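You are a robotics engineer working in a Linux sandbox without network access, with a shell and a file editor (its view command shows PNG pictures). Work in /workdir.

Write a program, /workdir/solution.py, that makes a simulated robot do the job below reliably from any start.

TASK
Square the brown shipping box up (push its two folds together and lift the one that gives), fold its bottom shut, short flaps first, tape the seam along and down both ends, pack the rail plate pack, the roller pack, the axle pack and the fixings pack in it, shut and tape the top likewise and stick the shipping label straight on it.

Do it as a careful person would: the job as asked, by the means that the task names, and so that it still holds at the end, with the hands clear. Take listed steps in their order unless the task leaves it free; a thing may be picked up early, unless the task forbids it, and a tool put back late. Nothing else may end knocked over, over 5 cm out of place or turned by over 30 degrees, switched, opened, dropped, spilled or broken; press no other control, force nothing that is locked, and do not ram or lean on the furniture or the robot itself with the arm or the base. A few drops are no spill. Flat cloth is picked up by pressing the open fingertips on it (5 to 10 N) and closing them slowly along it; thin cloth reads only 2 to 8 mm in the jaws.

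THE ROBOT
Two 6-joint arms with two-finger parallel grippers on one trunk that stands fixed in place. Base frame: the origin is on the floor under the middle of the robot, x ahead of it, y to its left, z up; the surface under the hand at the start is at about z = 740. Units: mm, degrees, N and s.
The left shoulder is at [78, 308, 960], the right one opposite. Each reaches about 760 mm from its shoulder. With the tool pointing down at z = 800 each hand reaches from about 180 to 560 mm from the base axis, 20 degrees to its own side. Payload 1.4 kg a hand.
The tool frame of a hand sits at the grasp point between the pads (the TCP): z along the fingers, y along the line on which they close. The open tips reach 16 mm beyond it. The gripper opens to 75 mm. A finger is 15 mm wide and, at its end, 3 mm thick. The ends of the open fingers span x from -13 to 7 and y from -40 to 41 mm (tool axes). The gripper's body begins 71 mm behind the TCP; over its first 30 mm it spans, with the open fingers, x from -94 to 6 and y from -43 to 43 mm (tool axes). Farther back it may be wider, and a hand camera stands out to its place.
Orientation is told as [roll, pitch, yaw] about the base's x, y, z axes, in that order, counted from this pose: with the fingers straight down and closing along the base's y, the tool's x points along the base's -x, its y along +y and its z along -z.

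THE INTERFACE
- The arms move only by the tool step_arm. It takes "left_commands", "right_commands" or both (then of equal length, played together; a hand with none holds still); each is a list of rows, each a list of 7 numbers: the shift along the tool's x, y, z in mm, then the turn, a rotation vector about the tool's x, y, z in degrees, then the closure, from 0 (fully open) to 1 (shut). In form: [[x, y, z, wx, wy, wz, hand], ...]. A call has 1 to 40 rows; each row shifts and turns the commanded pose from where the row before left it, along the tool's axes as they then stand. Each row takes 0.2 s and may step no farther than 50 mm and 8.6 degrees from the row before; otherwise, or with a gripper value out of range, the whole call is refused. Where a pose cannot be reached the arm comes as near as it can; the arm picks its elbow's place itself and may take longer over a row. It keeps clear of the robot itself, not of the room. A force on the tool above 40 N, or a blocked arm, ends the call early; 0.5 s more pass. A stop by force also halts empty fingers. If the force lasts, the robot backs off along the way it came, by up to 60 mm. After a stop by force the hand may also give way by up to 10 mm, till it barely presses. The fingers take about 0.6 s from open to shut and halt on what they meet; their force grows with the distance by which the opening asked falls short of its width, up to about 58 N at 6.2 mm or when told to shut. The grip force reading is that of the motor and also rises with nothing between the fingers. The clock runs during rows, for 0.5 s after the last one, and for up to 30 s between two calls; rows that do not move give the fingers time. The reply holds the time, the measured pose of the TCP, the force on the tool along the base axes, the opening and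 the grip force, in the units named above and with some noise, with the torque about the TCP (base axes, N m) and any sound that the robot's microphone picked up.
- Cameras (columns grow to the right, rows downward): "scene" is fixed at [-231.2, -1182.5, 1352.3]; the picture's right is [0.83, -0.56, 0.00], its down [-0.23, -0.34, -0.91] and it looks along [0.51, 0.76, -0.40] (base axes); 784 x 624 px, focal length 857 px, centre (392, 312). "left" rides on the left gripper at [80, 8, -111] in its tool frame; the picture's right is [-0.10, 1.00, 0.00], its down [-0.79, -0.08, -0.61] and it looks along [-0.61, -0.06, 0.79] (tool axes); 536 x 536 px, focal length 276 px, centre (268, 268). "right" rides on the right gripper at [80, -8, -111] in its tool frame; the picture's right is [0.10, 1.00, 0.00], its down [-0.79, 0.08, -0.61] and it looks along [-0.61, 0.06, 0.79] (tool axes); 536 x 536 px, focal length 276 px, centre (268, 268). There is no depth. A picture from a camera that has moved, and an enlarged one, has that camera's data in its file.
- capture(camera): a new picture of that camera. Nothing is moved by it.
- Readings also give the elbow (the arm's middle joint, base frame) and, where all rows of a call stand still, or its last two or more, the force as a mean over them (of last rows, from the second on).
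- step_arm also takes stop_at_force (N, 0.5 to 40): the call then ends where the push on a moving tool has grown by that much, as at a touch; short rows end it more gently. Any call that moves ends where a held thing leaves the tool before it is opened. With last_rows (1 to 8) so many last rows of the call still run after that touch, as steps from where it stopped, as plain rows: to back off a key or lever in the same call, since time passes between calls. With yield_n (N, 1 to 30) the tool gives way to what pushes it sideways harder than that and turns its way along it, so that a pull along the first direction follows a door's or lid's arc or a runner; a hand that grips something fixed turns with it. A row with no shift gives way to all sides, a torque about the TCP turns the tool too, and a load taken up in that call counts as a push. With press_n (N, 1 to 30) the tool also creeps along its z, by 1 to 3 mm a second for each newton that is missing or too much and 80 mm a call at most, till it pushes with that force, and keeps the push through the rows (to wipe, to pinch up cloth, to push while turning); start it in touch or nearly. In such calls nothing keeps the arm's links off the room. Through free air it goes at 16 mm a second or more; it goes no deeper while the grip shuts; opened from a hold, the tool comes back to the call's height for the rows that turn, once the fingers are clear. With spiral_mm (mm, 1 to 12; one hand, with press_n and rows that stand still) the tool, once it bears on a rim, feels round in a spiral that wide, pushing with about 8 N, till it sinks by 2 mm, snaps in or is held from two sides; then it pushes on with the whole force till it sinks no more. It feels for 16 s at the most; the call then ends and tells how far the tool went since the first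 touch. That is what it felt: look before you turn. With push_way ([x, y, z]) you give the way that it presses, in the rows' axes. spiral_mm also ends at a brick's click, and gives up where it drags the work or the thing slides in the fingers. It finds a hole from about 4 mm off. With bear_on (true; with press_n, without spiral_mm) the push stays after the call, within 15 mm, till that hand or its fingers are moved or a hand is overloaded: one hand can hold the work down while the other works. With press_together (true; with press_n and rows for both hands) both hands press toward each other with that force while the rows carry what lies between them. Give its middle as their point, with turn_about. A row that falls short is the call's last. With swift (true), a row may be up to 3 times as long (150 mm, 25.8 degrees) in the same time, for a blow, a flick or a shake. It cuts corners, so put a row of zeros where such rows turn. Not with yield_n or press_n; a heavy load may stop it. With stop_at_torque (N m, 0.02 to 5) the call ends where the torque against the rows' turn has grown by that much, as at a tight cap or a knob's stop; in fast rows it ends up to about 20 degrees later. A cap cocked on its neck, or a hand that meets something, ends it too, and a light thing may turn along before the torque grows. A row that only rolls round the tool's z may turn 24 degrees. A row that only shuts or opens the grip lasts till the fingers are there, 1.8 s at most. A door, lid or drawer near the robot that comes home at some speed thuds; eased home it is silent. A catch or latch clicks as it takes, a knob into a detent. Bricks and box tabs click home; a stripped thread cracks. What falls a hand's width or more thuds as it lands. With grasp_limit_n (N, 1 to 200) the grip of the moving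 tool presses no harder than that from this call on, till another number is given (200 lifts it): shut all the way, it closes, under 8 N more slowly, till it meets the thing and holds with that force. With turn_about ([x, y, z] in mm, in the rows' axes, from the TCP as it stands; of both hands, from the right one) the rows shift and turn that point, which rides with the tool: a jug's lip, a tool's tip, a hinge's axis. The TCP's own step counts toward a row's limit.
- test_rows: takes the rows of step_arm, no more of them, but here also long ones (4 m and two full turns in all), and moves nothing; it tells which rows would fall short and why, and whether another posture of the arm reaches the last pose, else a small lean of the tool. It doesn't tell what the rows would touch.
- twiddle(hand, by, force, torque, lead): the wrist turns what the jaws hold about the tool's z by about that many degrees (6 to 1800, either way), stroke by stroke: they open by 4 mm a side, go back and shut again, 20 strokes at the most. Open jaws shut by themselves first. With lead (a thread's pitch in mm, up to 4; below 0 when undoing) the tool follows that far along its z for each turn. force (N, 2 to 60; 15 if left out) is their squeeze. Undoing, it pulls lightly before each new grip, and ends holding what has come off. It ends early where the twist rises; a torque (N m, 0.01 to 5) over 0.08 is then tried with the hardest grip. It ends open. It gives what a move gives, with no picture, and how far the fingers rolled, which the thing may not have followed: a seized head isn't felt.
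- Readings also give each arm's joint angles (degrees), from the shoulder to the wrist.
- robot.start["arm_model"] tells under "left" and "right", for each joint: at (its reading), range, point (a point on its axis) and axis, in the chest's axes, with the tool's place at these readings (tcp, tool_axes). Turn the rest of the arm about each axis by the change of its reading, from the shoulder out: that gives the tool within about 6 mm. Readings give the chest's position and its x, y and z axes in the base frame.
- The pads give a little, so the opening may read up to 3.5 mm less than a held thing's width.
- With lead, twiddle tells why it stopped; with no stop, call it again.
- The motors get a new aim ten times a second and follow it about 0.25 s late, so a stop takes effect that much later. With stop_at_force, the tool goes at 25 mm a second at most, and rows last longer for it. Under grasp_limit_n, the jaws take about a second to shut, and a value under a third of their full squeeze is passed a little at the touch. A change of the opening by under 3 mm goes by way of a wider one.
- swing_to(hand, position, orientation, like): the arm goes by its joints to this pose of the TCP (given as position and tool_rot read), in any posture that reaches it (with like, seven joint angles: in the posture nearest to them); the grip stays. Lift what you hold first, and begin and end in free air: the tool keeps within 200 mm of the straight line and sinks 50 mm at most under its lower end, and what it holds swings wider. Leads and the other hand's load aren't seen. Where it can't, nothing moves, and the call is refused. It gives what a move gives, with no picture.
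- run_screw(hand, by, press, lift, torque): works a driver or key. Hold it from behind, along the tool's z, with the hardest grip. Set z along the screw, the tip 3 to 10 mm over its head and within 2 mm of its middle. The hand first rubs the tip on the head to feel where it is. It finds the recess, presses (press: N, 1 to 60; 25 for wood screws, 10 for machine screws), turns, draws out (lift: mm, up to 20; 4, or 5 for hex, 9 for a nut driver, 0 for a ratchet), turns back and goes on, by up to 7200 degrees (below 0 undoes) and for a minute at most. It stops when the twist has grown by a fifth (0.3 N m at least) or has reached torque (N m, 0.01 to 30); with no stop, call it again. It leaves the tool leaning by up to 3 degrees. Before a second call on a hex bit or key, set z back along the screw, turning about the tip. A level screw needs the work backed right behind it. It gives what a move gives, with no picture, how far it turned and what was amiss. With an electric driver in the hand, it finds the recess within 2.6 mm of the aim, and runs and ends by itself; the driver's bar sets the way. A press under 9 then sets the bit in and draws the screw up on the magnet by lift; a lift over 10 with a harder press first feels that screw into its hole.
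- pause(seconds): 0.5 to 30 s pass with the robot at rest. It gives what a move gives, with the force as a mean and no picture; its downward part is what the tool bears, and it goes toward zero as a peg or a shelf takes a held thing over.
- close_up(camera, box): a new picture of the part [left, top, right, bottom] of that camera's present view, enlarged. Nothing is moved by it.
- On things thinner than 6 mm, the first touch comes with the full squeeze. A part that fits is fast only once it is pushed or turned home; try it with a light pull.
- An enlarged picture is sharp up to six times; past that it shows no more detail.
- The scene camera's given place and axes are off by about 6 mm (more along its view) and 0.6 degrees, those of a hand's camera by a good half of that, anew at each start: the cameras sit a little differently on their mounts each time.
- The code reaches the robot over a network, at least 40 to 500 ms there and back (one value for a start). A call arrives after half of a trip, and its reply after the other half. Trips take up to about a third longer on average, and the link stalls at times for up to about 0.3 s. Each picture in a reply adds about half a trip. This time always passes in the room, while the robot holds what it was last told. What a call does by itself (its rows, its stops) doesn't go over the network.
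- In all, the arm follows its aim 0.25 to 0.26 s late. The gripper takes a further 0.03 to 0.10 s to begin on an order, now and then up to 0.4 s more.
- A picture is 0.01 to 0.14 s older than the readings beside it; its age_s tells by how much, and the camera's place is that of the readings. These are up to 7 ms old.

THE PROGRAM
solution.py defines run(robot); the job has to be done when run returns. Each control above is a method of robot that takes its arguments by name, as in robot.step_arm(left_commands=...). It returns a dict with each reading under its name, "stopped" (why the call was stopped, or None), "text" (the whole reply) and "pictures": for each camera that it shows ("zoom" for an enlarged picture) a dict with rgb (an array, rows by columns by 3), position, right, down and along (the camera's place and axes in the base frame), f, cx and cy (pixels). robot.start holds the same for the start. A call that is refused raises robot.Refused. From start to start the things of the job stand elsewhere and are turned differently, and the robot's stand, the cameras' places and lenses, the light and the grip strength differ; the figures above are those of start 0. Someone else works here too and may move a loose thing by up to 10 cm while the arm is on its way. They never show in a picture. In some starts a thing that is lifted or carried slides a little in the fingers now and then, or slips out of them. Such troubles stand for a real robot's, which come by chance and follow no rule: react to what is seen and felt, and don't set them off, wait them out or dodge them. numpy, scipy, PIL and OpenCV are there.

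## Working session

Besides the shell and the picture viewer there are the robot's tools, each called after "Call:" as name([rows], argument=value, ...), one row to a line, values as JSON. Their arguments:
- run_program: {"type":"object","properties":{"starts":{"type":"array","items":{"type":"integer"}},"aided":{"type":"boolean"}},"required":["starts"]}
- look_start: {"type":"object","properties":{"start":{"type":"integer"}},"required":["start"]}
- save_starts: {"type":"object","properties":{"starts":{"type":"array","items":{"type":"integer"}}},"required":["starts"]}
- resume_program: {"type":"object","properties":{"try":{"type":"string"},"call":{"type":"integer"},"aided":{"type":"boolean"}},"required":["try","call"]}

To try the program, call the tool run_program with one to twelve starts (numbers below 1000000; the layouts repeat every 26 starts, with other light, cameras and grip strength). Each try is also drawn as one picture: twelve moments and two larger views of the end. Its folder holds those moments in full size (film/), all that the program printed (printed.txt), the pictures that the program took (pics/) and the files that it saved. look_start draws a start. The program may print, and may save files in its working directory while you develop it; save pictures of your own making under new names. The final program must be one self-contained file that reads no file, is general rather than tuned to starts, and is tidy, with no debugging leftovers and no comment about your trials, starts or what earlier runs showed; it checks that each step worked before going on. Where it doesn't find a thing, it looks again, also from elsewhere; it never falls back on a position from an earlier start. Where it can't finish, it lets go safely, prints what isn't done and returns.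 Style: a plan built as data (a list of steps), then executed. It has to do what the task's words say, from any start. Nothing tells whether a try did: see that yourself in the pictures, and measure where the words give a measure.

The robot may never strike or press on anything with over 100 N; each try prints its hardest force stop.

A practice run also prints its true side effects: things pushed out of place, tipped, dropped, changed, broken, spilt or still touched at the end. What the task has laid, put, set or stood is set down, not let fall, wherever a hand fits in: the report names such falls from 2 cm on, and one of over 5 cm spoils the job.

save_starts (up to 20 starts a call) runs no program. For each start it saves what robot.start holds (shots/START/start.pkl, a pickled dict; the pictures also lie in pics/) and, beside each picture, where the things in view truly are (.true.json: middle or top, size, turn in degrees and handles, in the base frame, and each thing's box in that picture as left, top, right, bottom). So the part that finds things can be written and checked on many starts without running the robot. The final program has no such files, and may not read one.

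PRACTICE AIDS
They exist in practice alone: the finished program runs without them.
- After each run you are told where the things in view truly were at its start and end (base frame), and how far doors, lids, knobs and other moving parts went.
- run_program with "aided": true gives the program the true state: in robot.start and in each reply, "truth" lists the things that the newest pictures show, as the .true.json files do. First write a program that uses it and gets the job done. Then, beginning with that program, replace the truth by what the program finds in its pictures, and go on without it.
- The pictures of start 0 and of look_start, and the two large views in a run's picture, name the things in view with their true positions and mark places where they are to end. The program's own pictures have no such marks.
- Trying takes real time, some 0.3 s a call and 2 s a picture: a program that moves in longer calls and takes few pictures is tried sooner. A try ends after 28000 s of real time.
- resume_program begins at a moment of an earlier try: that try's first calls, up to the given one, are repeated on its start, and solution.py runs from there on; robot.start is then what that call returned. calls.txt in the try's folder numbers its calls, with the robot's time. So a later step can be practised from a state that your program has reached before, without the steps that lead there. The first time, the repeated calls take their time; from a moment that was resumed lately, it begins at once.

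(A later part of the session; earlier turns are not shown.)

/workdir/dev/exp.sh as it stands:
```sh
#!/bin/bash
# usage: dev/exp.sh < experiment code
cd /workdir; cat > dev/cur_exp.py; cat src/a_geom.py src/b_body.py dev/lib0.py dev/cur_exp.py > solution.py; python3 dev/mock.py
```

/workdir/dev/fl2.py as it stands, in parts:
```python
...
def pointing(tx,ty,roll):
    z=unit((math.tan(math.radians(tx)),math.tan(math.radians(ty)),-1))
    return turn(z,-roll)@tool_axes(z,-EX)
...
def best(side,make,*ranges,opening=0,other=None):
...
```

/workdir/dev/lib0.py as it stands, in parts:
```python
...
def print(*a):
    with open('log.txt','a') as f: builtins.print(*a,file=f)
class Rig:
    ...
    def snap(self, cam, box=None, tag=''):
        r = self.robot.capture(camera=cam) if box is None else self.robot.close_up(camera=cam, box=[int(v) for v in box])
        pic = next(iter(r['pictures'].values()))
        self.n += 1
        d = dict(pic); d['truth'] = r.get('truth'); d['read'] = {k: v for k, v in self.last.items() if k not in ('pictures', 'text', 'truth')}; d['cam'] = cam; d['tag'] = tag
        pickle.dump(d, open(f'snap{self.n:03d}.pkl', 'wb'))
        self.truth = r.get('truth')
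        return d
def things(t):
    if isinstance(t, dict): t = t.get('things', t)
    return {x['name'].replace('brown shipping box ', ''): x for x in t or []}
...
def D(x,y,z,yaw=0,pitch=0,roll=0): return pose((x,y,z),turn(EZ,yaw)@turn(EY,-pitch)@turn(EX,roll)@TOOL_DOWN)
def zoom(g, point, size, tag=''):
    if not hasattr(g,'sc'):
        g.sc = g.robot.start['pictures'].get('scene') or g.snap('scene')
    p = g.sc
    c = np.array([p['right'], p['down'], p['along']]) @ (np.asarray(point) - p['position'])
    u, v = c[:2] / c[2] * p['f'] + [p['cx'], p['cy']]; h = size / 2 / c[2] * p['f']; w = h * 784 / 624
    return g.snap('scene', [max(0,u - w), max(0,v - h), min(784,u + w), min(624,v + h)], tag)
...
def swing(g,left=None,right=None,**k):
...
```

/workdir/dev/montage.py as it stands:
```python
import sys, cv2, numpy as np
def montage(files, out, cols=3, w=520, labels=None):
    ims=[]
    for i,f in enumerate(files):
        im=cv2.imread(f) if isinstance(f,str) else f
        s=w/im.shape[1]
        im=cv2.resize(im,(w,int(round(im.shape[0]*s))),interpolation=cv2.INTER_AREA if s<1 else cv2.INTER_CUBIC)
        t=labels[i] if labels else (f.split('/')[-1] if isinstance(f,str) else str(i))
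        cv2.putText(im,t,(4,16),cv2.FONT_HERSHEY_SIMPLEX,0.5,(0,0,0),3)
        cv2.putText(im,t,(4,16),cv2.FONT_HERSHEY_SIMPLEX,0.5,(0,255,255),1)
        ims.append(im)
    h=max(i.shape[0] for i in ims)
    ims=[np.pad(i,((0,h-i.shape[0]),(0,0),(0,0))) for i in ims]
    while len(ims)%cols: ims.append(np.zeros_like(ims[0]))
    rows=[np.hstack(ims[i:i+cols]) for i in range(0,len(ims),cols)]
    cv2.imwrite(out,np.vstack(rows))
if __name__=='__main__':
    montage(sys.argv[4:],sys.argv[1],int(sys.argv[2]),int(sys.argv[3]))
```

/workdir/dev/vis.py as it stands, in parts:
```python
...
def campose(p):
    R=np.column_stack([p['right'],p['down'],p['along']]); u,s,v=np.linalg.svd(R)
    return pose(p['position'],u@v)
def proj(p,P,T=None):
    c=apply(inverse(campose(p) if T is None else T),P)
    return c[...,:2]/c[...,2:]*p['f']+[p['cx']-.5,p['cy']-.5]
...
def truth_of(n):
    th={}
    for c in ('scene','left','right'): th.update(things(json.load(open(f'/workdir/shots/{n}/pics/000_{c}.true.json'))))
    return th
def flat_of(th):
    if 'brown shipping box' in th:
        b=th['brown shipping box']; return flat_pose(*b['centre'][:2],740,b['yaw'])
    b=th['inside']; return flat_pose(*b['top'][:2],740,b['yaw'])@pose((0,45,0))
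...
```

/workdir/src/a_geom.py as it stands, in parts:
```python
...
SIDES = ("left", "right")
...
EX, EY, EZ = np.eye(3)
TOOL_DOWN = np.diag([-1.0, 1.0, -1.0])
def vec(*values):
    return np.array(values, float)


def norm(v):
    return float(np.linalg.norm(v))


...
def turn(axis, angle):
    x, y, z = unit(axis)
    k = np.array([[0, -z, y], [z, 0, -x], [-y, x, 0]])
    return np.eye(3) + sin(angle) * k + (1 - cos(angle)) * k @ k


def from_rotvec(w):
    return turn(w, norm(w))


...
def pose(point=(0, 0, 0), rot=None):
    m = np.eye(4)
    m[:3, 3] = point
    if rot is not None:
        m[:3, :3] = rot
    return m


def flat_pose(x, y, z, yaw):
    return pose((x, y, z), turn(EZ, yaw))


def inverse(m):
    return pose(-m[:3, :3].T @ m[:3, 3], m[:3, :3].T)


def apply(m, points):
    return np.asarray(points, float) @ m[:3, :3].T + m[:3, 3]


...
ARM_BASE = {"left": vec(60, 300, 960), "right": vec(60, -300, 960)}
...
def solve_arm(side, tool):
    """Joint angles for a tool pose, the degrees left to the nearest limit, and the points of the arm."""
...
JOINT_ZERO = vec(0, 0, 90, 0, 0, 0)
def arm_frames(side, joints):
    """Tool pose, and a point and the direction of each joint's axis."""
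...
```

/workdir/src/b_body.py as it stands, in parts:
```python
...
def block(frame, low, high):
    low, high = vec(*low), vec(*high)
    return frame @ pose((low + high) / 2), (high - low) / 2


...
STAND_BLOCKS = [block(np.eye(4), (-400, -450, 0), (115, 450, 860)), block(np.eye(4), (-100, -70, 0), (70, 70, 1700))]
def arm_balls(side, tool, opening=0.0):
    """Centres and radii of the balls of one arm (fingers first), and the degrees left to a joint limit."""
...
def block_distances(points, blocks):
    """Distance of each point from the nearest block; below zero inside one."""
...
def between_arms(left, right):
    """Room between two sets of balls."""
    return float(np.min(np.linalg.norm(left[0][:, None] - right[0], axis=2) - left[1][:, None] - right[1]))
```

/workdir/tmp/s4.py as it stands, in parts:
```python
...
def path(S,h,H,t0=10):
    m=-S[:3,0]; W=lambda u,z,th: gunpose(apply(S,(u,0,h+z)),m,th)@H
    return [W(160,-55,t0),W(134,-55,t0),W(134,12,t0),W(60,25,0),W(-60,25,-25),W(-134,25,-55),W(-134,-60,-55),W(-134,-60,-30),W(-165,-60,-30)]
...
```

View /workdir/tmp/m1.png

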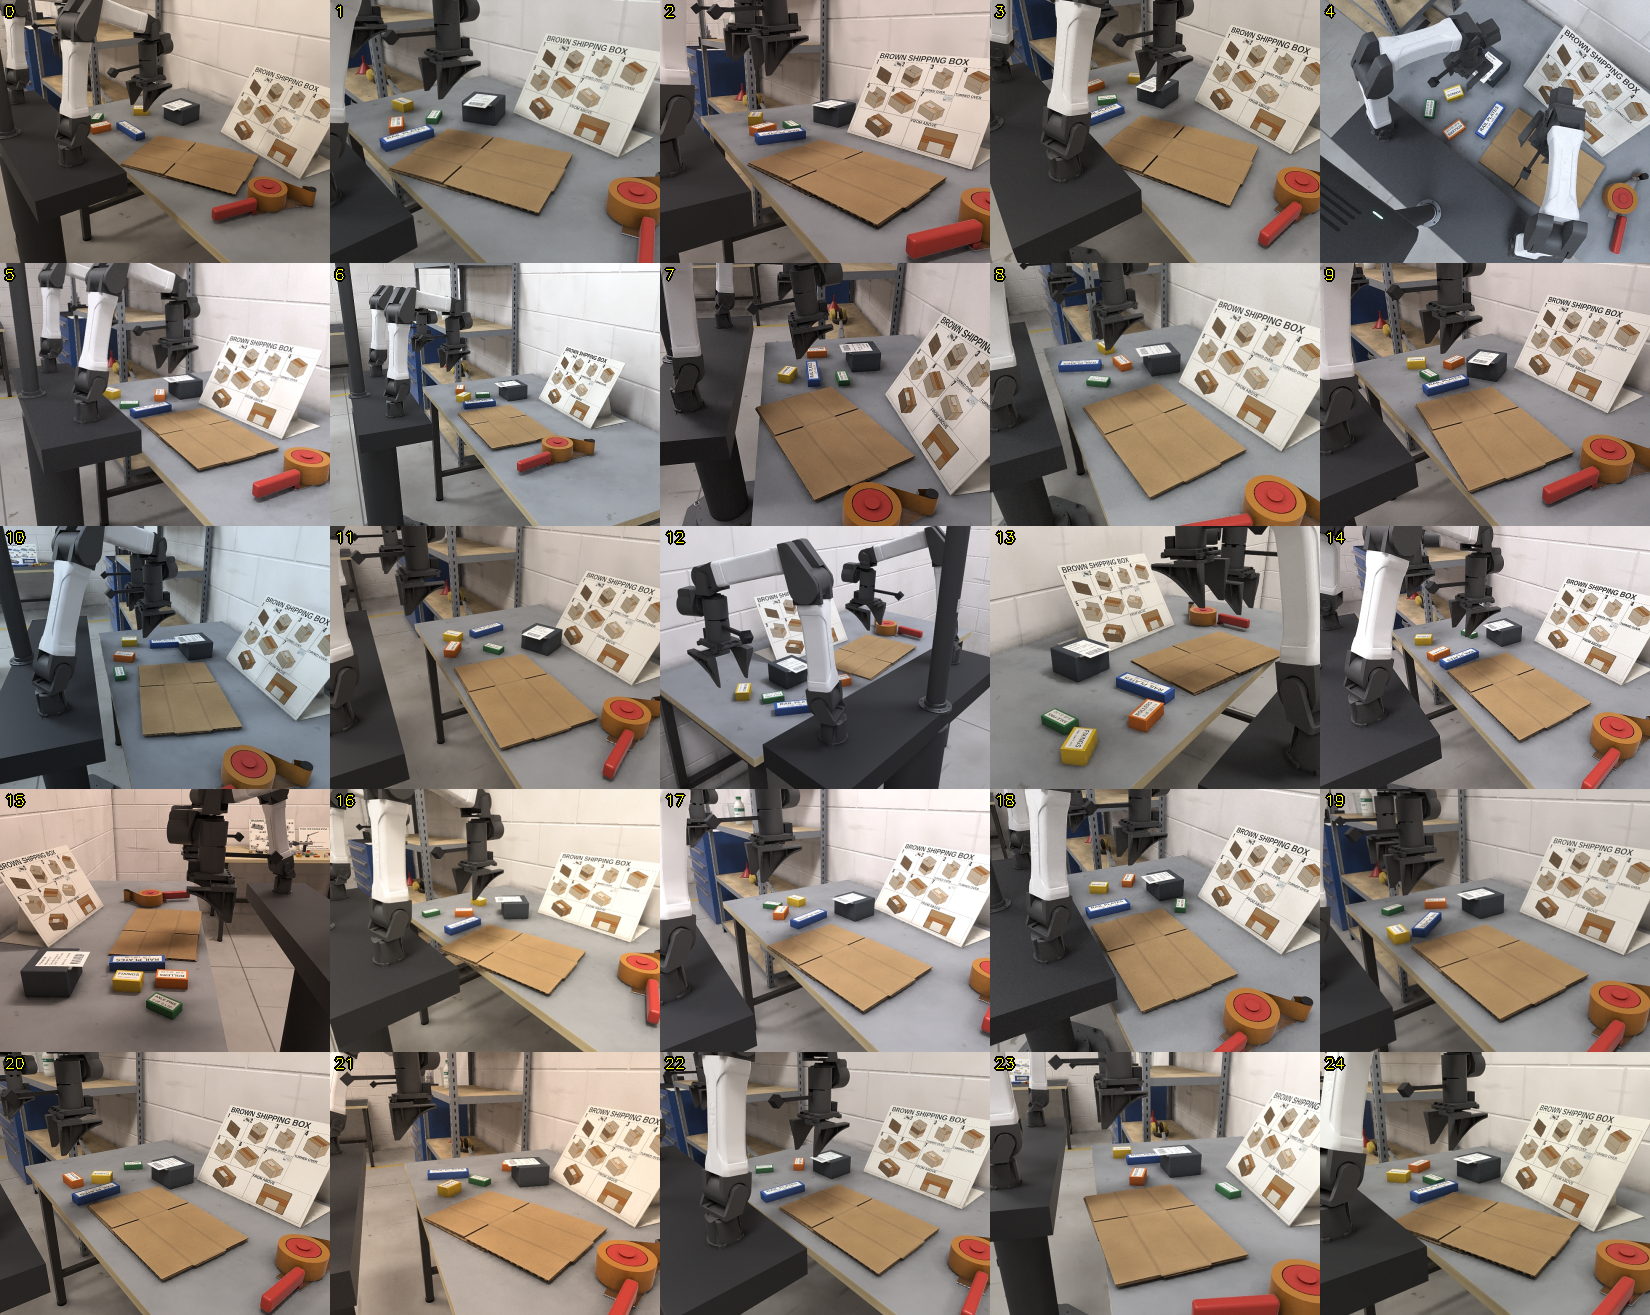

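```bash
cd /workdir && grep TEXT runs/030_start2/log.txt | head -1; cat > dev/cal.py <<'E'
PARK={'left':D(200,520,1000,45),'right':D(200,-520,1000,-45)}
def samples(side,C,n,rng):
    out=[]; k=1 if side=='left' else -1; oth='right' if k==1 else 'left'; ob=arm_balls(oth,PARK[oth],75)[:2]
    bl=STAND_BLOCKS+[block(np.eye(4),(130,-1500,0),(1500,1500,830)),block(np.eye(4),(C[0]+170,-1500,0),(1500,1500,1300))]
    def ok(T):
        c,r,s=arm_balls(side,T,0); return s>8 and np.min(block_distances(c,bl)-r)>25 and between_arms((c,r),ob)>40
    prev=solve_arm(side,PARK[side])[0]
    while len(out)<n:
        R=pointing(0,0,0); R=turn(EZ,-90)@pointing(rng.uniform(-65,65),rng.uniform(-15,80),rng.uniform(-130,130))
        T=pose((rng.uniform(200,520),rng.uniform(-450,300),rng.uniform(860,1080)),R)
        c=apply(inverse(T),C)-vec(80,0,-111); dep=c@vec(-.61,0,.79); u=c[1]/dep; v=c@vec(-.79,0,-.61)/dep
        if dep<150 or abs(u)>.6 or not -.6<v<-.1 or not ok(T): continue
        q=solve_arm(side,T)[0]
        if all(ok(arm_frames(side,prev+(q-prev)*t)[0]) for t in np.linspace(.1,.9,7)): out.append(T); prev=q
    return out
def run(robot):
    g=Rig(robot); th=things(robot.start['truth']); rng=np.random.default_rng(1)
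    C=vec(*th['back wall']['centre'])+(0,80,0)
    swing(g,**PARK,lg=1,rg=1); g.snap('scene'); zoom(g,C,400); g.snap('left'); g.snap('right')
    for s in SIDES:
        for T in samples(s,C,22,rng):
            swing(g,**{s:T},rest=3,speed=240); d=g.snap(s,tag=s); d['aim']=g.aim[s]; pickle.dump(d,open(f'snap{g.n:03d}.pkl','wb'))
        q=solve_arm(s,g.aim[s])[0]; q[1]-=15
        swing(g,**{s:[arm_frames(s,q)[0],PARK[s]]})
E
cat dev/fl2.py dev/cal.py | dev/exp.sh; for s in 12 15; do S=$s python3 dev/mock.py; done
```

```text
  TEXT ['left hand out of reach, approached as far as the arm can: row 1 (row 1: the arm would meet the other arm; short by 3.0 mm and 0.0 degrees)']
reach ok
reach ok
reach ok
```

Call:
run_program(starts=[2,12,15], aided=true)

```text
start 2: the program ran to its end; ended at 184 s after 95 calls; force stops 0; side effects: none; picture: runs/031_start2/film.png
truly, at the start (base frame, mm): brown shipping box middle [428.0, -150.0, 742.0], turned -75.0 degrees; rail plate pack middle [421.0, 72.0, 754.0], turned 174.0 degrees; brown shipping box inside top [385.0, -162.0, 828.0], turned -75.0 degrees; roller pack middle [397.0, 161.0, 755.0], turned 19.0 degrees; axle pack middle [502.0, 164.0, 751.0], turned 88.0 degrees; fixings pack middle [419.0, 299.0, 757.0], turned 63.0 degrees; shipping label middle [655.0, 160.0, 815.0], turned -70.0 degrees; brown shipping box left bottom flap middle [332.0, -140.0, 749.0], turned to 0.0 degrees (shut 90.0, open 0.0); brown shipping box front bottom flap middle [338.0, -175.0, 742.0], turned to 0.0 degrees (shut 90.0, open 0.0); brown shipping box left wall middle [419.0, -116.0, 749.0], turned to 2.0 degrees (shut 90.0, open 0.0); brown shipping box left top flap middle [506.0, -93.0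, 749.0], turned to 0.0 degrees (shut 90.0, open 0.0); brown shipping box front top flap middle [519.0, -126.0, 742.0], turned to 0.0 degrees (shut 90.0, open 0.0); brown shipping box back bottom flap middle [382.0, -339.0, 752.0], turned to 0.0 degrees (shut 90.0, open 0.0); brown shipping box back wall middle [473.0, -314.0, 752.0], turned to 178.0 degrees (shut 90.0, open 0.0); brown shipping box right bottom flap middle [395.0, -372.0, 745.0], turned to -0.0 degrees (shut 90.0, open 0.0); brown shipping box right wall middle [482.0, -348.0, 745.0], turned to 2.0 degrees (shut 90.0, open 0.0)
truly, at the end (base frame, mm): brown shipping box middle [428.0, -150.0, 742.0], turned -75.0 degrees; rail plate pack middle [421.0, 72.0, 754.0], turned 174.0 degrees; brown shipping box inside top [385.0, -162.0, 828.0], turned -75.0 degrees; roller pack middle [397.0, 161.0, 755.0], turned 19.0 degrees; axle pack middle [502.0, 164.0, 751.0], turned 88.0 degrees; fixings pack middle [419.0, 299.0, 757.0], turned 63.0 degrees; shipping label middle [655.0, 160.0, 815.0], turned -70.0 degrees; brown shipping box back bottom flap middle [382.0, -339.0, 752.0], turned to 0.0 degrees (shut 90.0, open 0.0); brown shipping box right bottom flap middle [395.0, -372.0, 745.0], turned to -0.0 degrees (shut 90.0, open 0.0); brown shipping box front bottom flap middle [338.0, -175.0, 742.0], turned to 0.0 degrees (shut 90.0, open 0.0); brown shipping box left bottom flap middle [332.0, -140.0, 749.0], turned to 0.0 degrees (shut 90.0, open 0.0); brown shipping box back wall middle [473.0, -314.0, 752.0], turned to 178.0 degrees (shut 90.0, open 0.0); brown shipping box right wall middle [482.0, -348.0, 745.0], turned to 2.0 degrees (shut 90.0, open 0.0); brown shipping box left wall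 middle [419.0, -116.0, 749.0], turned to 2.0 degrees (shut 90.0, open 0.0); brown shipping box back top flap middle [563.0, -290.0, 752.0], turned to 0.0 degrees (shut 90.0, open 0.0); brown shipping box right top flap middle [569.0, -324.0, 745.0], turned to -0.0 degrees (shut 90.0, open 0.0)
truly, parts that move: brown shipping box left bottom flap turns from 90 (shut) to 0 (open) degrees: 0 at the start, 0 to 0 on the way, 0 at the end; brown shipping box front bottom flap turns from 90 (shut) to 0 (open) degrees: 0 at the start, 0 to 0 on the way, 0 at the end; brown shipping box left wall turns from 90 (shut) to 0 (open) degrees: 2 at the start, 2 to 2 on the way, 2 at the end; brown shipping box left top flap turns from 90 (shut) to 0 (open) degrees: 0 at the start, 0 to 0 on the way, 0 at the end; brown shipping box front top flap turns from 90 (shut) to 0 (open) degrees: 0 at the start, 0 to 0 on the way, 0 at the end; brown shipping box back bottom flap turns from 90 (shut) to 0 (open) degrees: 0 at the start, 0 to 0 on the way, 0 at the end; brown shipping box back wall turns from 90 (shut) to 0 (open) degrees: 178 at the start, 178 to 178 on the way, 178 at the end; brown shipping box right bottom flap turns from 90 (shut) to 0 (open) degrees: -0 at the start, -0 to -0 on the way, -0 at the end

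start 12: the program ran to its end; ended at 188 s after 95 calls; force stops 0; side effects: none; picture: runs/031_start12/film.png
truly, at the start (base frame, mm): brown shipping box middle [452.0, -286.0, 742.0], turned -84.0 degrees; rail plate pack middle [352.0, 151.0, 754.0], turned -126.0 degrees; brown shipping box inside top [408.0, -290.0, 828.0], turned -84.0 degrees; roller pack middle [374.0, -76.0, 755.0], turned -114.0 degrees; axle pack middle [467.0, 166.0, 751.0], turned 61.0 degrees; fixings pack middle [565.0, 219.0, 757.0], turned 138.0 degrees; shipping label middle [509.0, 27.0, 815.0], turned -92.0 degrees; brown shipping box left bottom flap middle [359.0, -260.0, 749.0], turned to 0.0 degrees (shut 90.0, open 0.0); brown shipping box front bottom flap middle [359.0, -295.0, 742.0], turned to 0.0 degrees (shut 90.0, open 0.0); brown shipping box left wall middle [449.0, -251.0, 749.0], turned to 2.0 degrees (shut 90.0, open 0.0); brown shipping box left top flap middle [538.0, -242.0, 749.0], turned to 0.0 degrees (shut 90.0, open 0.0); brown shipping box back bottom flap middle [376.0, -464.0, 752.0], turned to 0.0 degrees (shut 90.0, open 0.0); brown shipping box back wall middle [470.0, -455.0, 752.0], turned to 178.0 degrees (shut 90.0, open 0.0); brown shipping box right bottom flap middle [384.0, -499.0, 745.0], turned to -0.0 degrees (shut 90.0, open 0.0); label feeder middle [535.0, 26.0, 777.0], turned -92.0 degrees; brown shipping box back top flap middle [563.0, -445.0, 752.0], turned to 0.0 degrees (shut 90.0, open 0.0)
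truly, at the end (base frame, mm): brown shipping box middle [452.0, -286.0, 742.0], turned -84.0 degrees; rail plate pack middle [352.0, 151.0, 754.0], turned -126.0 degrees; brown shipping box inside top [408.0, -290.0, 828.0], turned -84.0 degrees; roller pack middle [374.0, -76.0, 755.0], turned -114.0 degrees; axle pack middle [467.0, 166.0, 751.0], turned 61.0 degrees; fixings pack middle [565.0, 219.0, 757.0], turned 138.0 degrees; shipping label middle [509.0, 27.0, 815.0], turned -92.0 degrees; brown shipping box back bottom flap middle [376.0, -464.0, 752.0], turned to 0.0 degrees (shut 90.0, open 0.0); brown shipping box right bottom flap middle [384.0, -499.0, 745.0], turned to -0.0 degrees (shut 90.0, open 0.0); brown shipping box back wall middle [470.0, -455.0, 752.0], turned to 178.0 degrees (shut 90.0, open 0.0); brown shipping box front bottom flap middle [359.0, -295.0, 742.0], turned to 0.0 degrees (shut 90.0, open 0.0); brown shipping box left bottom flap middle [359.0, -260.0, 749.0], turned to 0.0 degrees (shut 90.0, open 0.0); brown shipping box left wall middle [449.0, -251.0, 749.0], turned to 2.0 degrees (shut 90.0, open 0.0)
truly, parts that move: brown shipping box left bottom flap turns from 90 (shut) to 0 (open) degrees: 0 at the start, 0 to 0 on the way, 0 at the end; brown shipping box front bottom flap turns from 90 (shut) to 0 (open) degrees: 0 at the start, 0 to 0 on the way, 0 at the end; brown shipping box left wall turns from 90 (shut) to 0 (open) degrees: 2 at the start, 2 to 2 on the way, 2 at the end; brown shipping box left top flap turns from 90 (shut) to 0 (open) degrees: 0 at the start, 0 to 0 on the way, 0 at the end; brown shipping box back bottom flap turns from 90 (shut) to 0 (open) degrees: 0 at the start, 0 to 0 on the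 way, 0 at the end; brown shipping box back wall turns from 90 (shut) to 0 (open) degrees: 178 at the start, 178 to 178 on the way, 178 at the end; brown shipping box right bottom flap turns from 90 (shut) to 0 (open) degrees: -0 at the start, -0 to -0 on the way, -0 at the end; brown shipping box back top flap turns from 90 (shut) to 0 (open) degrees: 0 at the start, 0 to 0 on the way, 0 at the end

start 15: the program ran to its end; ended at 195 s after 95 calls; force stops 0; side effects: none; picture: runs/031_start15/film.png
truly, at the start (base frame, mm): rail plate pack middle [569.0, 78.0, 754.0], turned 4.0 degrees; brown shipping box inside top [478.0, -85.0, 828.0], turned -96.0 degrees; roller pack middle [471.0, 159.0, 755.0], turned -2.0 degrees; axle pack middle [487.0, 263.0, 751.0], turned 147.0 degrees; fixings pack middle [581.0, 176.0, 757.0], turned 175.0 degrees; shipping label middle [743.0, 169.0, 815.0], turned -89.0 degrees; brown shipping box back bottom flap middle [410.0, -248.0, 752.0], turned to 0.0 degrees (shut 90.0, open 0.0); brown shipping box front bottom flap middle [429.0, -79.0, 742.0], turned to 0.0 degrees (shut 90.0, open 0.0); brown shipping box left bottom flap middle [437.0, -45.0, 749.0], turned to 0.0 degrees (shut 90.0, open 0.0); brown shipping box back wall middle [503.0, -258.0, 752.0], turned to 178.0 degrees (shut 90.0, open 0.0); brown shipping box left wall middle [526.0, -55.0, 749.0], turned to 2.0 degrees (shut 90.0, open 0.0); brown shipping box back top flap middle [597.0, -269.0, 752.0], turned to 0.0 degrees (shut 90.0, open 0.0); brown shipping box front top flap middle [615.0, -100.0, 742.0], turned to 0.0 degrees (shut 90.0, open 0.0); brown shipping box left top flap middle [616.0, -65.0, 749.0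], turned to 0.0 degrees (shut 90.0, open 0.0); red tape gun middle [543.0, -501.0, 769.0], turned 12.0 degrees
truly, at the end (base frame, mm): brown shipping box middle [522.0, -90.0, 742.0], turned -96.0 degrees; rail plate pack middle [569.0, 78.0, 754.0], turned 4.0 degrees; brown shipping box inside top [478.0, -85.0, 828.0], turned -96.0 degrees; roller pack middle [471.0, 159.0, 755.0], turned -2.0 degrees; axle pack middle [487.0, 263.0, 751.0], turned 147.0 degrees; fixings pack middle [581.0, 176.0, 757.0], turned 175.0 degrees; shipping label middle [743.0, 169.0, 815.0], turned -89.0 degrees; brown shipping box right bottom flap middle [410.0, -283.0, 745.0], turned to -0.0 degrees (shut 90.0, open 0.0); brown shipping box back bottom flap middle [410.0, -248.0, 752.0], turned to 0.0 degrees (shut 90.0, open 0.0); red tape gun middle [543.0, -501.0, 769.0], turned 12.0 degrees
truly, parts that move: brown shipping box back bottom flap turns from 90 (shut) to 0 (open) degrees: 0 at the start, 0 to 0 on the way, 0 at the end; brown shipping box front bottom flap turns from 90 (shut) to 0 (open) degrees: 0 at the start, 0 to 0 on the way, 0 at the end; brown shipping box left bottom flap turns from 90 (shut) to 0 (open) degrees: 0 at the start, 0 to 0 on the way, 0 at the end; brown shipping box back wall turns from 90 (shut) to 0 (open) degrees: 178 at the start, 178 to 178 on the way, 178 at the end; brown shipping box left wall turns from 90 (shut) to 0 (open) degrees: 2 at the start, 2 to 2 on the way, 2 at the end; brown shipping box back top flap turns from 90 (shut) to 0 (open) degrees: 0 at the start, 0 to 0 on the way, 0 at the end; brown shipping box front top flap turns from 90 (shut) to 0 (open) degrees: 0 at the start, 0 to 0 on the way, 0 at the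 end; brown shipping box left top flap turns from 90 (shut) to 0 (open) degrees: 0 at the start, 0 to 0 on the way, 0 at the end
```

```bash
cd /workdir
python3 - <<'E'
import sys; sys.path.insert(0,'/workdir/dev')
from vis import *
ps=[pickle.load(open(f,'rb')) for f in sorted(glob.glob('runs/031_start2/snap*.pkl'))]
print({k:v for k,v in ps[5].items() if k not in('rgb','truth','aim')})
ps=[ps[i] for i in (5,8,11,28,31,34)]
montage([p['rgb'][...,::-1].copy() for p in ps],'tmp/m1.png',3,480,[p['tag'] for p in ps])
E
```

```text
{'position': array([  99.2,  122.2, 1112.3]), 'right': array([ 0.02,  0.63, -0.77]), 'down': array([0.59, 0.62, 0.52]), 'along': array([ 0.81, -0.47, -0.36]), 'f': 276.5, 'cx': 268.0, 'cy': 268.0, 'age_s': 0.085, 'read': {'stopped': None, 'time': 11.4, 'left_position': [208.3, 55.6, 1061.8], 'left_tool_rot': [-52.7, -6.9, 15.3], 'left_wrist_force': [-0.8, 1.1, -0.8], 'left_mean force': [0.23, 0.44, -0.44], 'left_wrist_torque': [-0.04, -0.01, 0.0], 'left_width': 0.0, 'left_finger_force': 42.1, 'left_joint angles': [37.0, -33.3, 0.0, 128.9, 36.1, 64.7, 60.4], 'left_elbow': [-40.0, 375.2, 1180.8], 'right_position': [199.7, -519.7, 999.6], 'right_tool_rot': [-0.2, 0.0, -45.1], 'right_wrist_force': [-0.3, 0.4, 0.1], 'right_mean force': [-0.08, 0.09, -0.28], 'right_wrist_torque': [-0.01, 0.03, -0.01], 'right_width': 0.0, 'right_finger_force': 42.1, 'right_joint angles': [-55.6, 6.9, 0.0, 92.8, 80.2, 90.2, -10.6], 'right_elbow': [88.9, -343.0, 1222.1], "left joints allow a turn about the tool's z of": [190.0, -50.0], 'chest position': [-0.0, -0.1, 960.0], 'chest axes': [[1.0, 0.0, 0.0], [0.0, 1.0, 0.0], [0.0, 0.0, 1.0]]}, 'cam': 'left', 'tag': 'left'}
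```

View /workdir/tmp/m1.png

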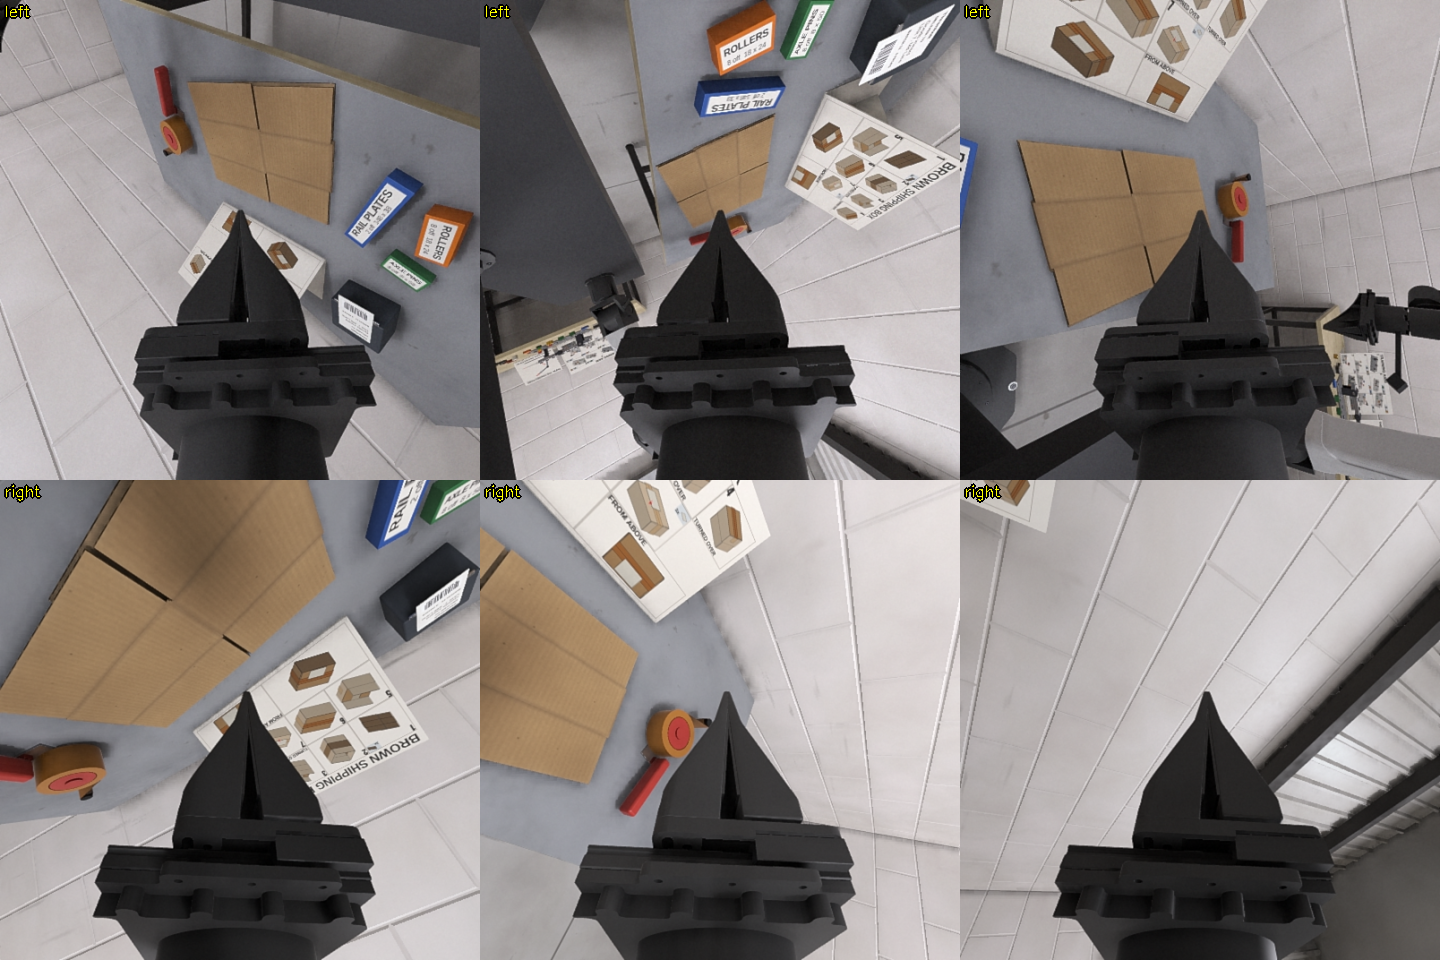

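```bash
cd /workdir && for s in 2 12 15; do cut -c1-170 runs/031_start$s/log.txt | head -3; done; cat > tmp/c1.py <<'E'
import sys; sys.path.insert(0,'/workdir/dev')
from vis import *
from scipy.ndimage import map_coordinates
def outline(d):
    L0,L1,c,h,w,sl=vec(-121,291,4.5,48,134.5,4.5)+d
    half=[(L0,0),(L0,-h),(L0+c,-h),(L0+c,-w),(50-sl,-w),(50-sl,-h-8),(50+sl,-h-8),(50+sl,-w),(L1-c,-w),(L1-c,-h),(L1,-h),(L1,0)]
    P=np.array(half+[(u,-v) for u,v in half[-2:0:-1]])
    return np.column_stack([P,np.interp(P[:,0],[-120,50],[747,753.5])])
O0=outline(np.zeros(6)); IDX=[]
for i in range(len(O0)):
    n=int(norm(O0[(i+1)%len(O0)]-O0[i])/10); IDX+=[(i,(k+.5)/n) for k in range(n)]
II=np.array([i for i,t in IDX]); TT=np.array([t for i,t in IDX])[:,None]
def samples(B,d=np.zeros(6)):
    O=apply(B,outline(d)); a=O[II]; b=O[(II+1)%len(O)]
    return a+(b-a)*TT,(b-a)/np.linalg.norm(b-a,axis=1)[:,None]
def readpose(r,s):
    a,b,c=r[s+'_tool_rot']; return pose(r[s+'_position'],turn(EZ,c)@turn(EY,b)@turn(EX,a)@TOOL_DOWN)
def match(p,T,pts,tan,rng):
    im=p['rgb'].astype(np.float32); br=im[...,0]-im[...,2]
    own=np.zeros(br.shape,np.uint8); cv2.fillPoly(own,[np.array([(268,222),(190,320),(180,360),(105,380),(105,535),(431,535),(431,380),(356,360),(346,320)])],1); br[own>0]=np.nan
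    uv=proj(p,pts,T); t=proj(p,pts+tan,T)-uv; t/=np.linalg.norm(t,axis=1)[:,None]; n=np.column_stack([-t[:,1],t[:,0]])
    s=np.arange(-rng,rng+.01,.125 if rng<4 else .5); S=uv[:,None]+s[None,:,None]*n[:,None]
    f=lambda d: map_coordinates(br,[S[...,1]+d*n[:,None,1],S[...,0]+d*n[:,None,0]],order=1,cval=np.nan)
    g=np.nan_to_num(f(-1)+f(-.5)-f(.5)-f(1)); k=g.argmax(1); ok=(g.max(1)>20)&(apply(inverse(T),pts)[:,2]>50)&(k>0)&(k<len(s)-1)
    if rng<4:
        w=np.maximum(g-.5*g.max(1)[:,None],0)*(abs(s[None]-s[k][:,None])<1.6)+1e-9; tgt=uv+n*((w*s).sum(1)/w.sum(1))[:,None]
    else: tgt=S[np.arange(len(k)),k]
    return tgt,n,ok
def fit(p,B):
    pts,tan=samples(B); T0=campose(p); x=np.zeros(6)
    T=lambda x: pose(T0[:3,3]+x[:3],from_rotvec(x[3:])@T0[:3,:3])
    for rng in (35,25,15,8,4,3,3):
        tgt,n,ok=match(p,T(x),pts,tan,rng)
        r=least_squares(lambda x: np.r_[((proj(p,pts,T(x))-tgt)*n).sum(1)[ok],x[:3]/(30 if rng<10 else 1),x[3:]/8],x,loss='cauchy',f_scale=max(.4,rng/8)); x=r.x
    return x,T(x),np.median(abs(r.fun)),(tgt,n,ok)
if __name__=='__main__':
  out={}
  for st in (2,12,15):
    B=flat_of(truth_of(st)); B[2,3]=0; out[st]=[]; line=''
    for f in sorted(glob.glob(f'/workdir/runs/031_start{st}/snap*.pkl')):
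        p=pickle.load(open(f,'rb')); x,T,e,m=fit(p,B); p['T']=T; p['m']=m; p['e']=e
        line+=' %s%d/%.2f/%.1f'%(p['cam'][0],m[2].sum(),e,norm(x[3:])); out[st].append(p)
    print(st,line)
  pickle.dump(out,open('/workdir/tmp/cal.pkl','wb'))
E
python3 tmp/c1.py
```

```text
  TEXT ["right hand out of reach, approached as far as the arm can: row 8 (row 8: the arm would meet the robot's body; short by 8.0 mm and 5.0 degrees)"]
114  r at 270,-242,910 err 43,65,11 F 1,0,0 w0
117  r at 395,-336,1034 err 39,-143,23 F 0,0,0 w0
2  s89/0.19/0.7 s119/0.46/0.9 l0/0.00/0.0 r18/0.14/2.8 l124/0.23/3.0 l145/0.26/3.2 l151/0.28/2.9 l126/0.37/2.9 l116/0.29/3.1 l154/0.32/4.0 l119/0.32/4.1 l103/0.20/4.4 l106/0.19/3.9 l154/0.15/2.8 l121/0.31/3.5 l128/0.17/3.3 l125/0.37/3.4 l127/0.39/4.3 l135/0.20/3.8 l69/0.13/4.5 l141/0.26/3.9 l89/0.25/3.8 l127/0.23/3.7 l56/0.14/3.5 l122/0.33/4.0 l121/0.39/3.7 r110/0.20/7.7 r114/0.27/7.5 r115/0.39/6.2 r125/0.26/7.2 r67/0.22/5.6 r69/0.14/6.7 r74/0.13/6.6 r0/0.00/0.0 r0/0.00/0.0 r15/0.20/6.1 r0/0.00/0.0 r15/0.09/3.7 r8/0.08/5.2 r24/0.05/6.3 r16/0.51/11.7 r0/0.00/0.0 r0/0.00/0.0 r32/0.11/6.9 r0/0.00/0.0 r0/0.00/0.0 r13/0.11/5.2 r60/0.08/7.4
12  s109/0.29/0.9 s89/0.44/0.9 l0/0.00/0.0 r97/0.16/3.8 l130/0.23/3.0 l136/0.22/3.1 l151/0.27/3.3 l127/0.24/3.2 l105/0.19/3.4 l130/0.31/2.8 l117/0.33/3.8 l128/0.36/2.6 l151/0.28/4.1 l126/0.23/3.3 l127/0.24/3.9 l147/0.28/3.9 l138/0.24/3.4 l128/0.18/3.8 l93/0.31/3.6 l127/0.33/3.8 l127/0.22/4.5 l127/0.16/3.4 l103/0.32/5.1 l136/0.19/4.1 l130/0.24/3.1 l124/0.27/2.7 r139/0.34/2.9 r93/0.17/2.6 r121/0.29/3.1 r77/0.20/3.5 r90/0.40/3.7 r93/0.16/2.1 r98/0.32/4.0 r86/0.24/3.1 r74/0.31/1.9 r68/0.15/2.9 r121/0.34/4.6 r84/0.22/3.1 r74/0.25/2.9 r119/0.32/4.1 r125/0.37/2.4 r89/0.32/2.9 r58/0.10/4.1 r108/0.23/3.0 r88/0.28/3.9 r46/0.25/3.0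 r101/0.29/3.1 r104/0.37/3.7
15  s84/0.12/0.8 s110/0.18/0.7 l0/0.00/0.0 r41/0.12/6.6 l127/0.29/2.9 l147/0.24/2.7 l87/0.28/2.6 l150/0.26/3.1 l141/0.19/3.1 l142/0.18/3.5 l101/0.18/2.9 l117/0.26/2.3 l153/0.37/2.9 l133/0.33/3.2 l103/0.25/2.4 l119/0.41/3.6 l137/0.30/3.0 l122/0.20/2.4 l129/0.29/2.6 l127/0.36/2.5 l139/0.38/2.5 l118/0.21/3.1 l104/0.19/3.0 l70/0.20/3.0 l123/0.23/2.9 l135/0.22/3.6 r92/0.24/2.7 r142/0.24/5.4 r78/0.22/4.9 r125/0.35/4.7 r116/0.31/5.1 r111/0.28/4.9 r129/0.26/4.6 r128/0.35/4.7 r129/0.27/4.2 r126/0.30/4.3 r110/0.27/4.5 r148/0.22/5.9 r136/0.35/4.8 r124/0.22/5.2 r129/0.31/5.6 r136/0.17/6.1 r98/0.22/4.4 r110/0.27/6.0 r97/0.26/5.6 r113/0.22/5.7 r103/0.20/4.4 r116/0.28/4.1cut: runs/031_start12/log.txt: No such file or directory
cut: runs/031_start15/log.txt: No such file or directory
```

```bash
cd /workdir && cat > tmp/c2.py <<'E'
import sys; sys.path.insert(0,'/workdir/tmp')
from c1 import *
data=pickle.load(open('/workdir/tmp/cal.pkl','rb'))
def grav(side,q):
    tool,P,A=arm_frames(side,q); tau=np.zeros(6)
    for n,m,c in ((6,7,apply(tool,(-38,0,-95))),(4,4,P[4]),(3,4,P[3]),(3,5,(P[2]+P[3])/2),(2,6,P[2]),(2,6,(P[1]+P[2])/2)):
        tau[:n]+=np.sum(np.cross(c-P[:n],(0,0,-m))*A[:n],1)/1000
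    return tau
def prep(st):
    V=[p for p in data[st] if p['cam']!='scene' and p['m'][2].sum()>55]
    M={}
    for s in SIDES:
        ms=[inverse(readpose(p['read'],s))@campose(p) for p in V if p['cam']==s]
        M[s]=pose(np.mean([m[:3,3] for m in ms],0),Rotation.from_matrix([m[:3,:3] for m in ms]).mean().as_matrix())
    for p in V: p['q']=solve_arm(p['cam'],readpose(p['read'],p['cam']))[0]; p['tau']=grav(p['cam'],p['q'])
    return V,M
def solve(st,use,verbose=False):
    V,M=prep(st); B0=flat_of(truth_of(st)); B0[2,3]=0
    sig={'off':[2]*6,'mount':[3,3,3,.4,.4,.4],'flex':[1e-3,.3,.3,2,2,2],'lash':[1]*6,'scale':[.02]*6,'base':[3,3,3,.5,.5,.5],'tool':[3,3,3,2,2,2]}
    S=np.array([sig[k] for k in use]*2,float).ravel()
    def cam(p,x):
        X=x[9:].reshape(2,-1,6)[SIDES.index(p['cam'])]; d=dict(zip(use,X)); z=np.zeros(6); G=lambda k: d.get(k,z); Q=lambda k: pose(G(k)[:3],from_rotvec(G(k)[3:]))
        q=p['q']+G('off')+G('flex')*p['tau']+G('lash')*np.tanh(p['tau']/.03)+G('scale')*(p['q']-JOINT_ZERO)
        b=pose(ARM_BASE[p['cam']])
        return b@Q('base')@inverse(b)@arm_frames(p['cam'],q)[0]@Q('tool')@M[p['cam']]@Q('mount')
    def res(x,split=False):
        pts,_=samples(B0@flat_pose(x[0],x[1],0,x[2]),x[3:9])
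        R=[((proj(p,pts,cam(p,x))-p['m'][0])*p['m'][1]).sum(1)[p['m'][2]] for p in V]
        return R if split else np.concatenate(R+[x[:3]/(.2,.2,.2),x[3:9]/1,x[9:]/S*2])
    x=np.zeros(9+len(S)); x=least_squares(res,x,loss='soft_l1',max_nfev=8).x; x=least_squares(res,x,loss='cauchy',f_scale=.7,max_nfev=12).x
    R=res(x,True); print(st,use,'med %.2f'%np.median(abs(np.concatenate(R))),'worst view %.2f'%max(np.median(abs(r)) for r in R))
    if verbose:
        print('  box',x[:9]); X=x[9:].reshape(2,-1,6)
        for i,k in enumerate(use): print('  ',k,X[0,i],X[1,i])
    return x
if __name__=='__main__':
  for st in (12,15):
    for use in (['off','mount'],['off','mount','flex'],['off','mount','flex','lash']): solve(st,use,len(use)==4)
    solve(st,['off','mount','flex','lash','scale','base','tool'],True)
E
time python3 tmp/c2.py
```

```text
12 ['off', 'mount'] med 0.63 worst view 2.61
12 ['off', 'mount', 'flex'] med 0.56 worst view 1.98
12 ['off', 'mount', 'flex', 'lash'] med 0.53 worst view 1.59
  box [-9.54  5.31  1.93 -0.72  1.35 -0.98 -0.36  1.62 -1.58]
   off [ 0.75 -0.46 -0.38  2.96  2.9  -1.26] [ 2.22 -0.35  0.39 -1.39 -1.06 -2.7 ]
   mount [ 0.86  0.7  -3.54 -0.07  0.16  0.01] [-0.26  0.32 -4.97 -0.31 -0.03  0.04]
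   flex [ 0.    0.05  0.01  0.28 -0.71 -0.18] [-0.    0.04 -0.15  0.33 -0.68 -0.01]
   lash [ 0.    0.45 -0.07 -1.21  0.14  0.13] [ 0.   -0.04  0.08 -0.04  0.17 -0.  ]
12 ['off', 'mount', 'flex', 'lash', 'scale', 'base', 'tool'] med 0.45 worst view 1.11
  box [-0.64  0.8   0.33 -0.26 -1.04 -0.58 -0.03  1.21 -1.53]
   off [-0.3   0.74 -0.44  1.33  2.56 -0.57] [ 0.37 -0.49 -0.24 -0.67 -1.16 -1.34]
   mount [-0.05  0.    0.45  0.04  0.12 -0.11] [-0.41  0.03 -1.08 -0.05 -0.05 -0.49]
   flex [-0.    0.    0.09  0.09 -0.44 -0.  ] [-0.   -0.04  0.16  0.02  0.05  0.01]
   lash [ 0.    0.36 -0.38  0.47  0.08  0.09] [ 0.   -0.01 -0.2  -0.    0.21  0.23]
   scale [-0.01  0.   -0.   -0.01 -0.01  0.  ] [ 0.    0.02 -0.   -0.01 -0.    0.  ]
   base [ 0.62 -1.21  0.81 -0.1  -1.22 -0.16] [-1.49  0.3   0.48  0.52 -0.2   0.23]
   tool [-0.27 -0.07  0.36 -0.16  0.14 -0.51] [ 0.58 -0.48 -0.87 -0.37 -0.17 -0.96]
15 ['off', 'mount'] med 0.54 worst view 3.26
15 ['off', 'mount', 'flex'] med 0.51 worst view 2.05
15 ['off', 'mount', 'flex', 'lash'] med 0.46 worst view 1.07
  box [-12.81   2.63   1.11  -0.04   0.09  -1.08  -0.24   1.18  -1.39]
   off [ 1.04 -0.77 -0.46 -0.42  0.33  2.74] [ 0.91 -1.47  0.59 -3.12  1.61 -2.11]
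   mount [-0.64  2.32 -1.99 -0.47  0.11 -0.13] [-3.12  5.15 -5.1  -0.24 -0.18 -0.16]
   flex [ 0.    0.06  0.28 -0.2  -0.96 -0.07] [-0.    0.1  -0.07  0.54  0.2   0.28]
   lash [-0.    0.38 -0.63 -0.04  0.23 -0.06] [-0.    0.17  0.09 -0.08  0.09  0.02]
15 ['off', 'mount', 'flex', 'lash', 'scale', 'base', 'tool'] med 0.34 worst view 0.96
  box [-2.43  2.49  0.03 -0.01 -0.92 -0.94 -0.14  1.85 -1.4 ]
   off [ 0.19 -0.31  0.02 -0.9   0.17  1.94] [-0.24  0.65 -0.5  -3.2   1.54 -2.85]
   mount [ 0.29  0.76 -0.23  0.12  0.   -0.11] [-1.24  1.19 -2.24 -1.21 -0.3   0.01]
   flex [-0.    0.1   0.12 -0.06  1.79  0.09] [ 0.   -0.37  0.28  0.31  1.14  0.35]
   lash [ 0.    0.32  0.02 -0.25  0.15 -0.04] [ 0.    0.03  0.67 -0.09  0.06  0.16]
   scale [ 0.   -0.01  0.   -0.    0.01  0.  ] [ 0.    0.05 -0.01 -0.01  0.    0.  ]
   base [ 0.39 -2.92  5.57  0.28 -0.69  0.01] [-5.61  0.06 -1.89  0.16 -0.51 -0.02]
   tool [-0.42  0.24 -0.63  0.05 -0.66  0.59] [-0.34 -1.24 -3.55  0.06  1.05  0.41]
real	0m53.893s
user	1m9.409s
sys	0m0.218s
```

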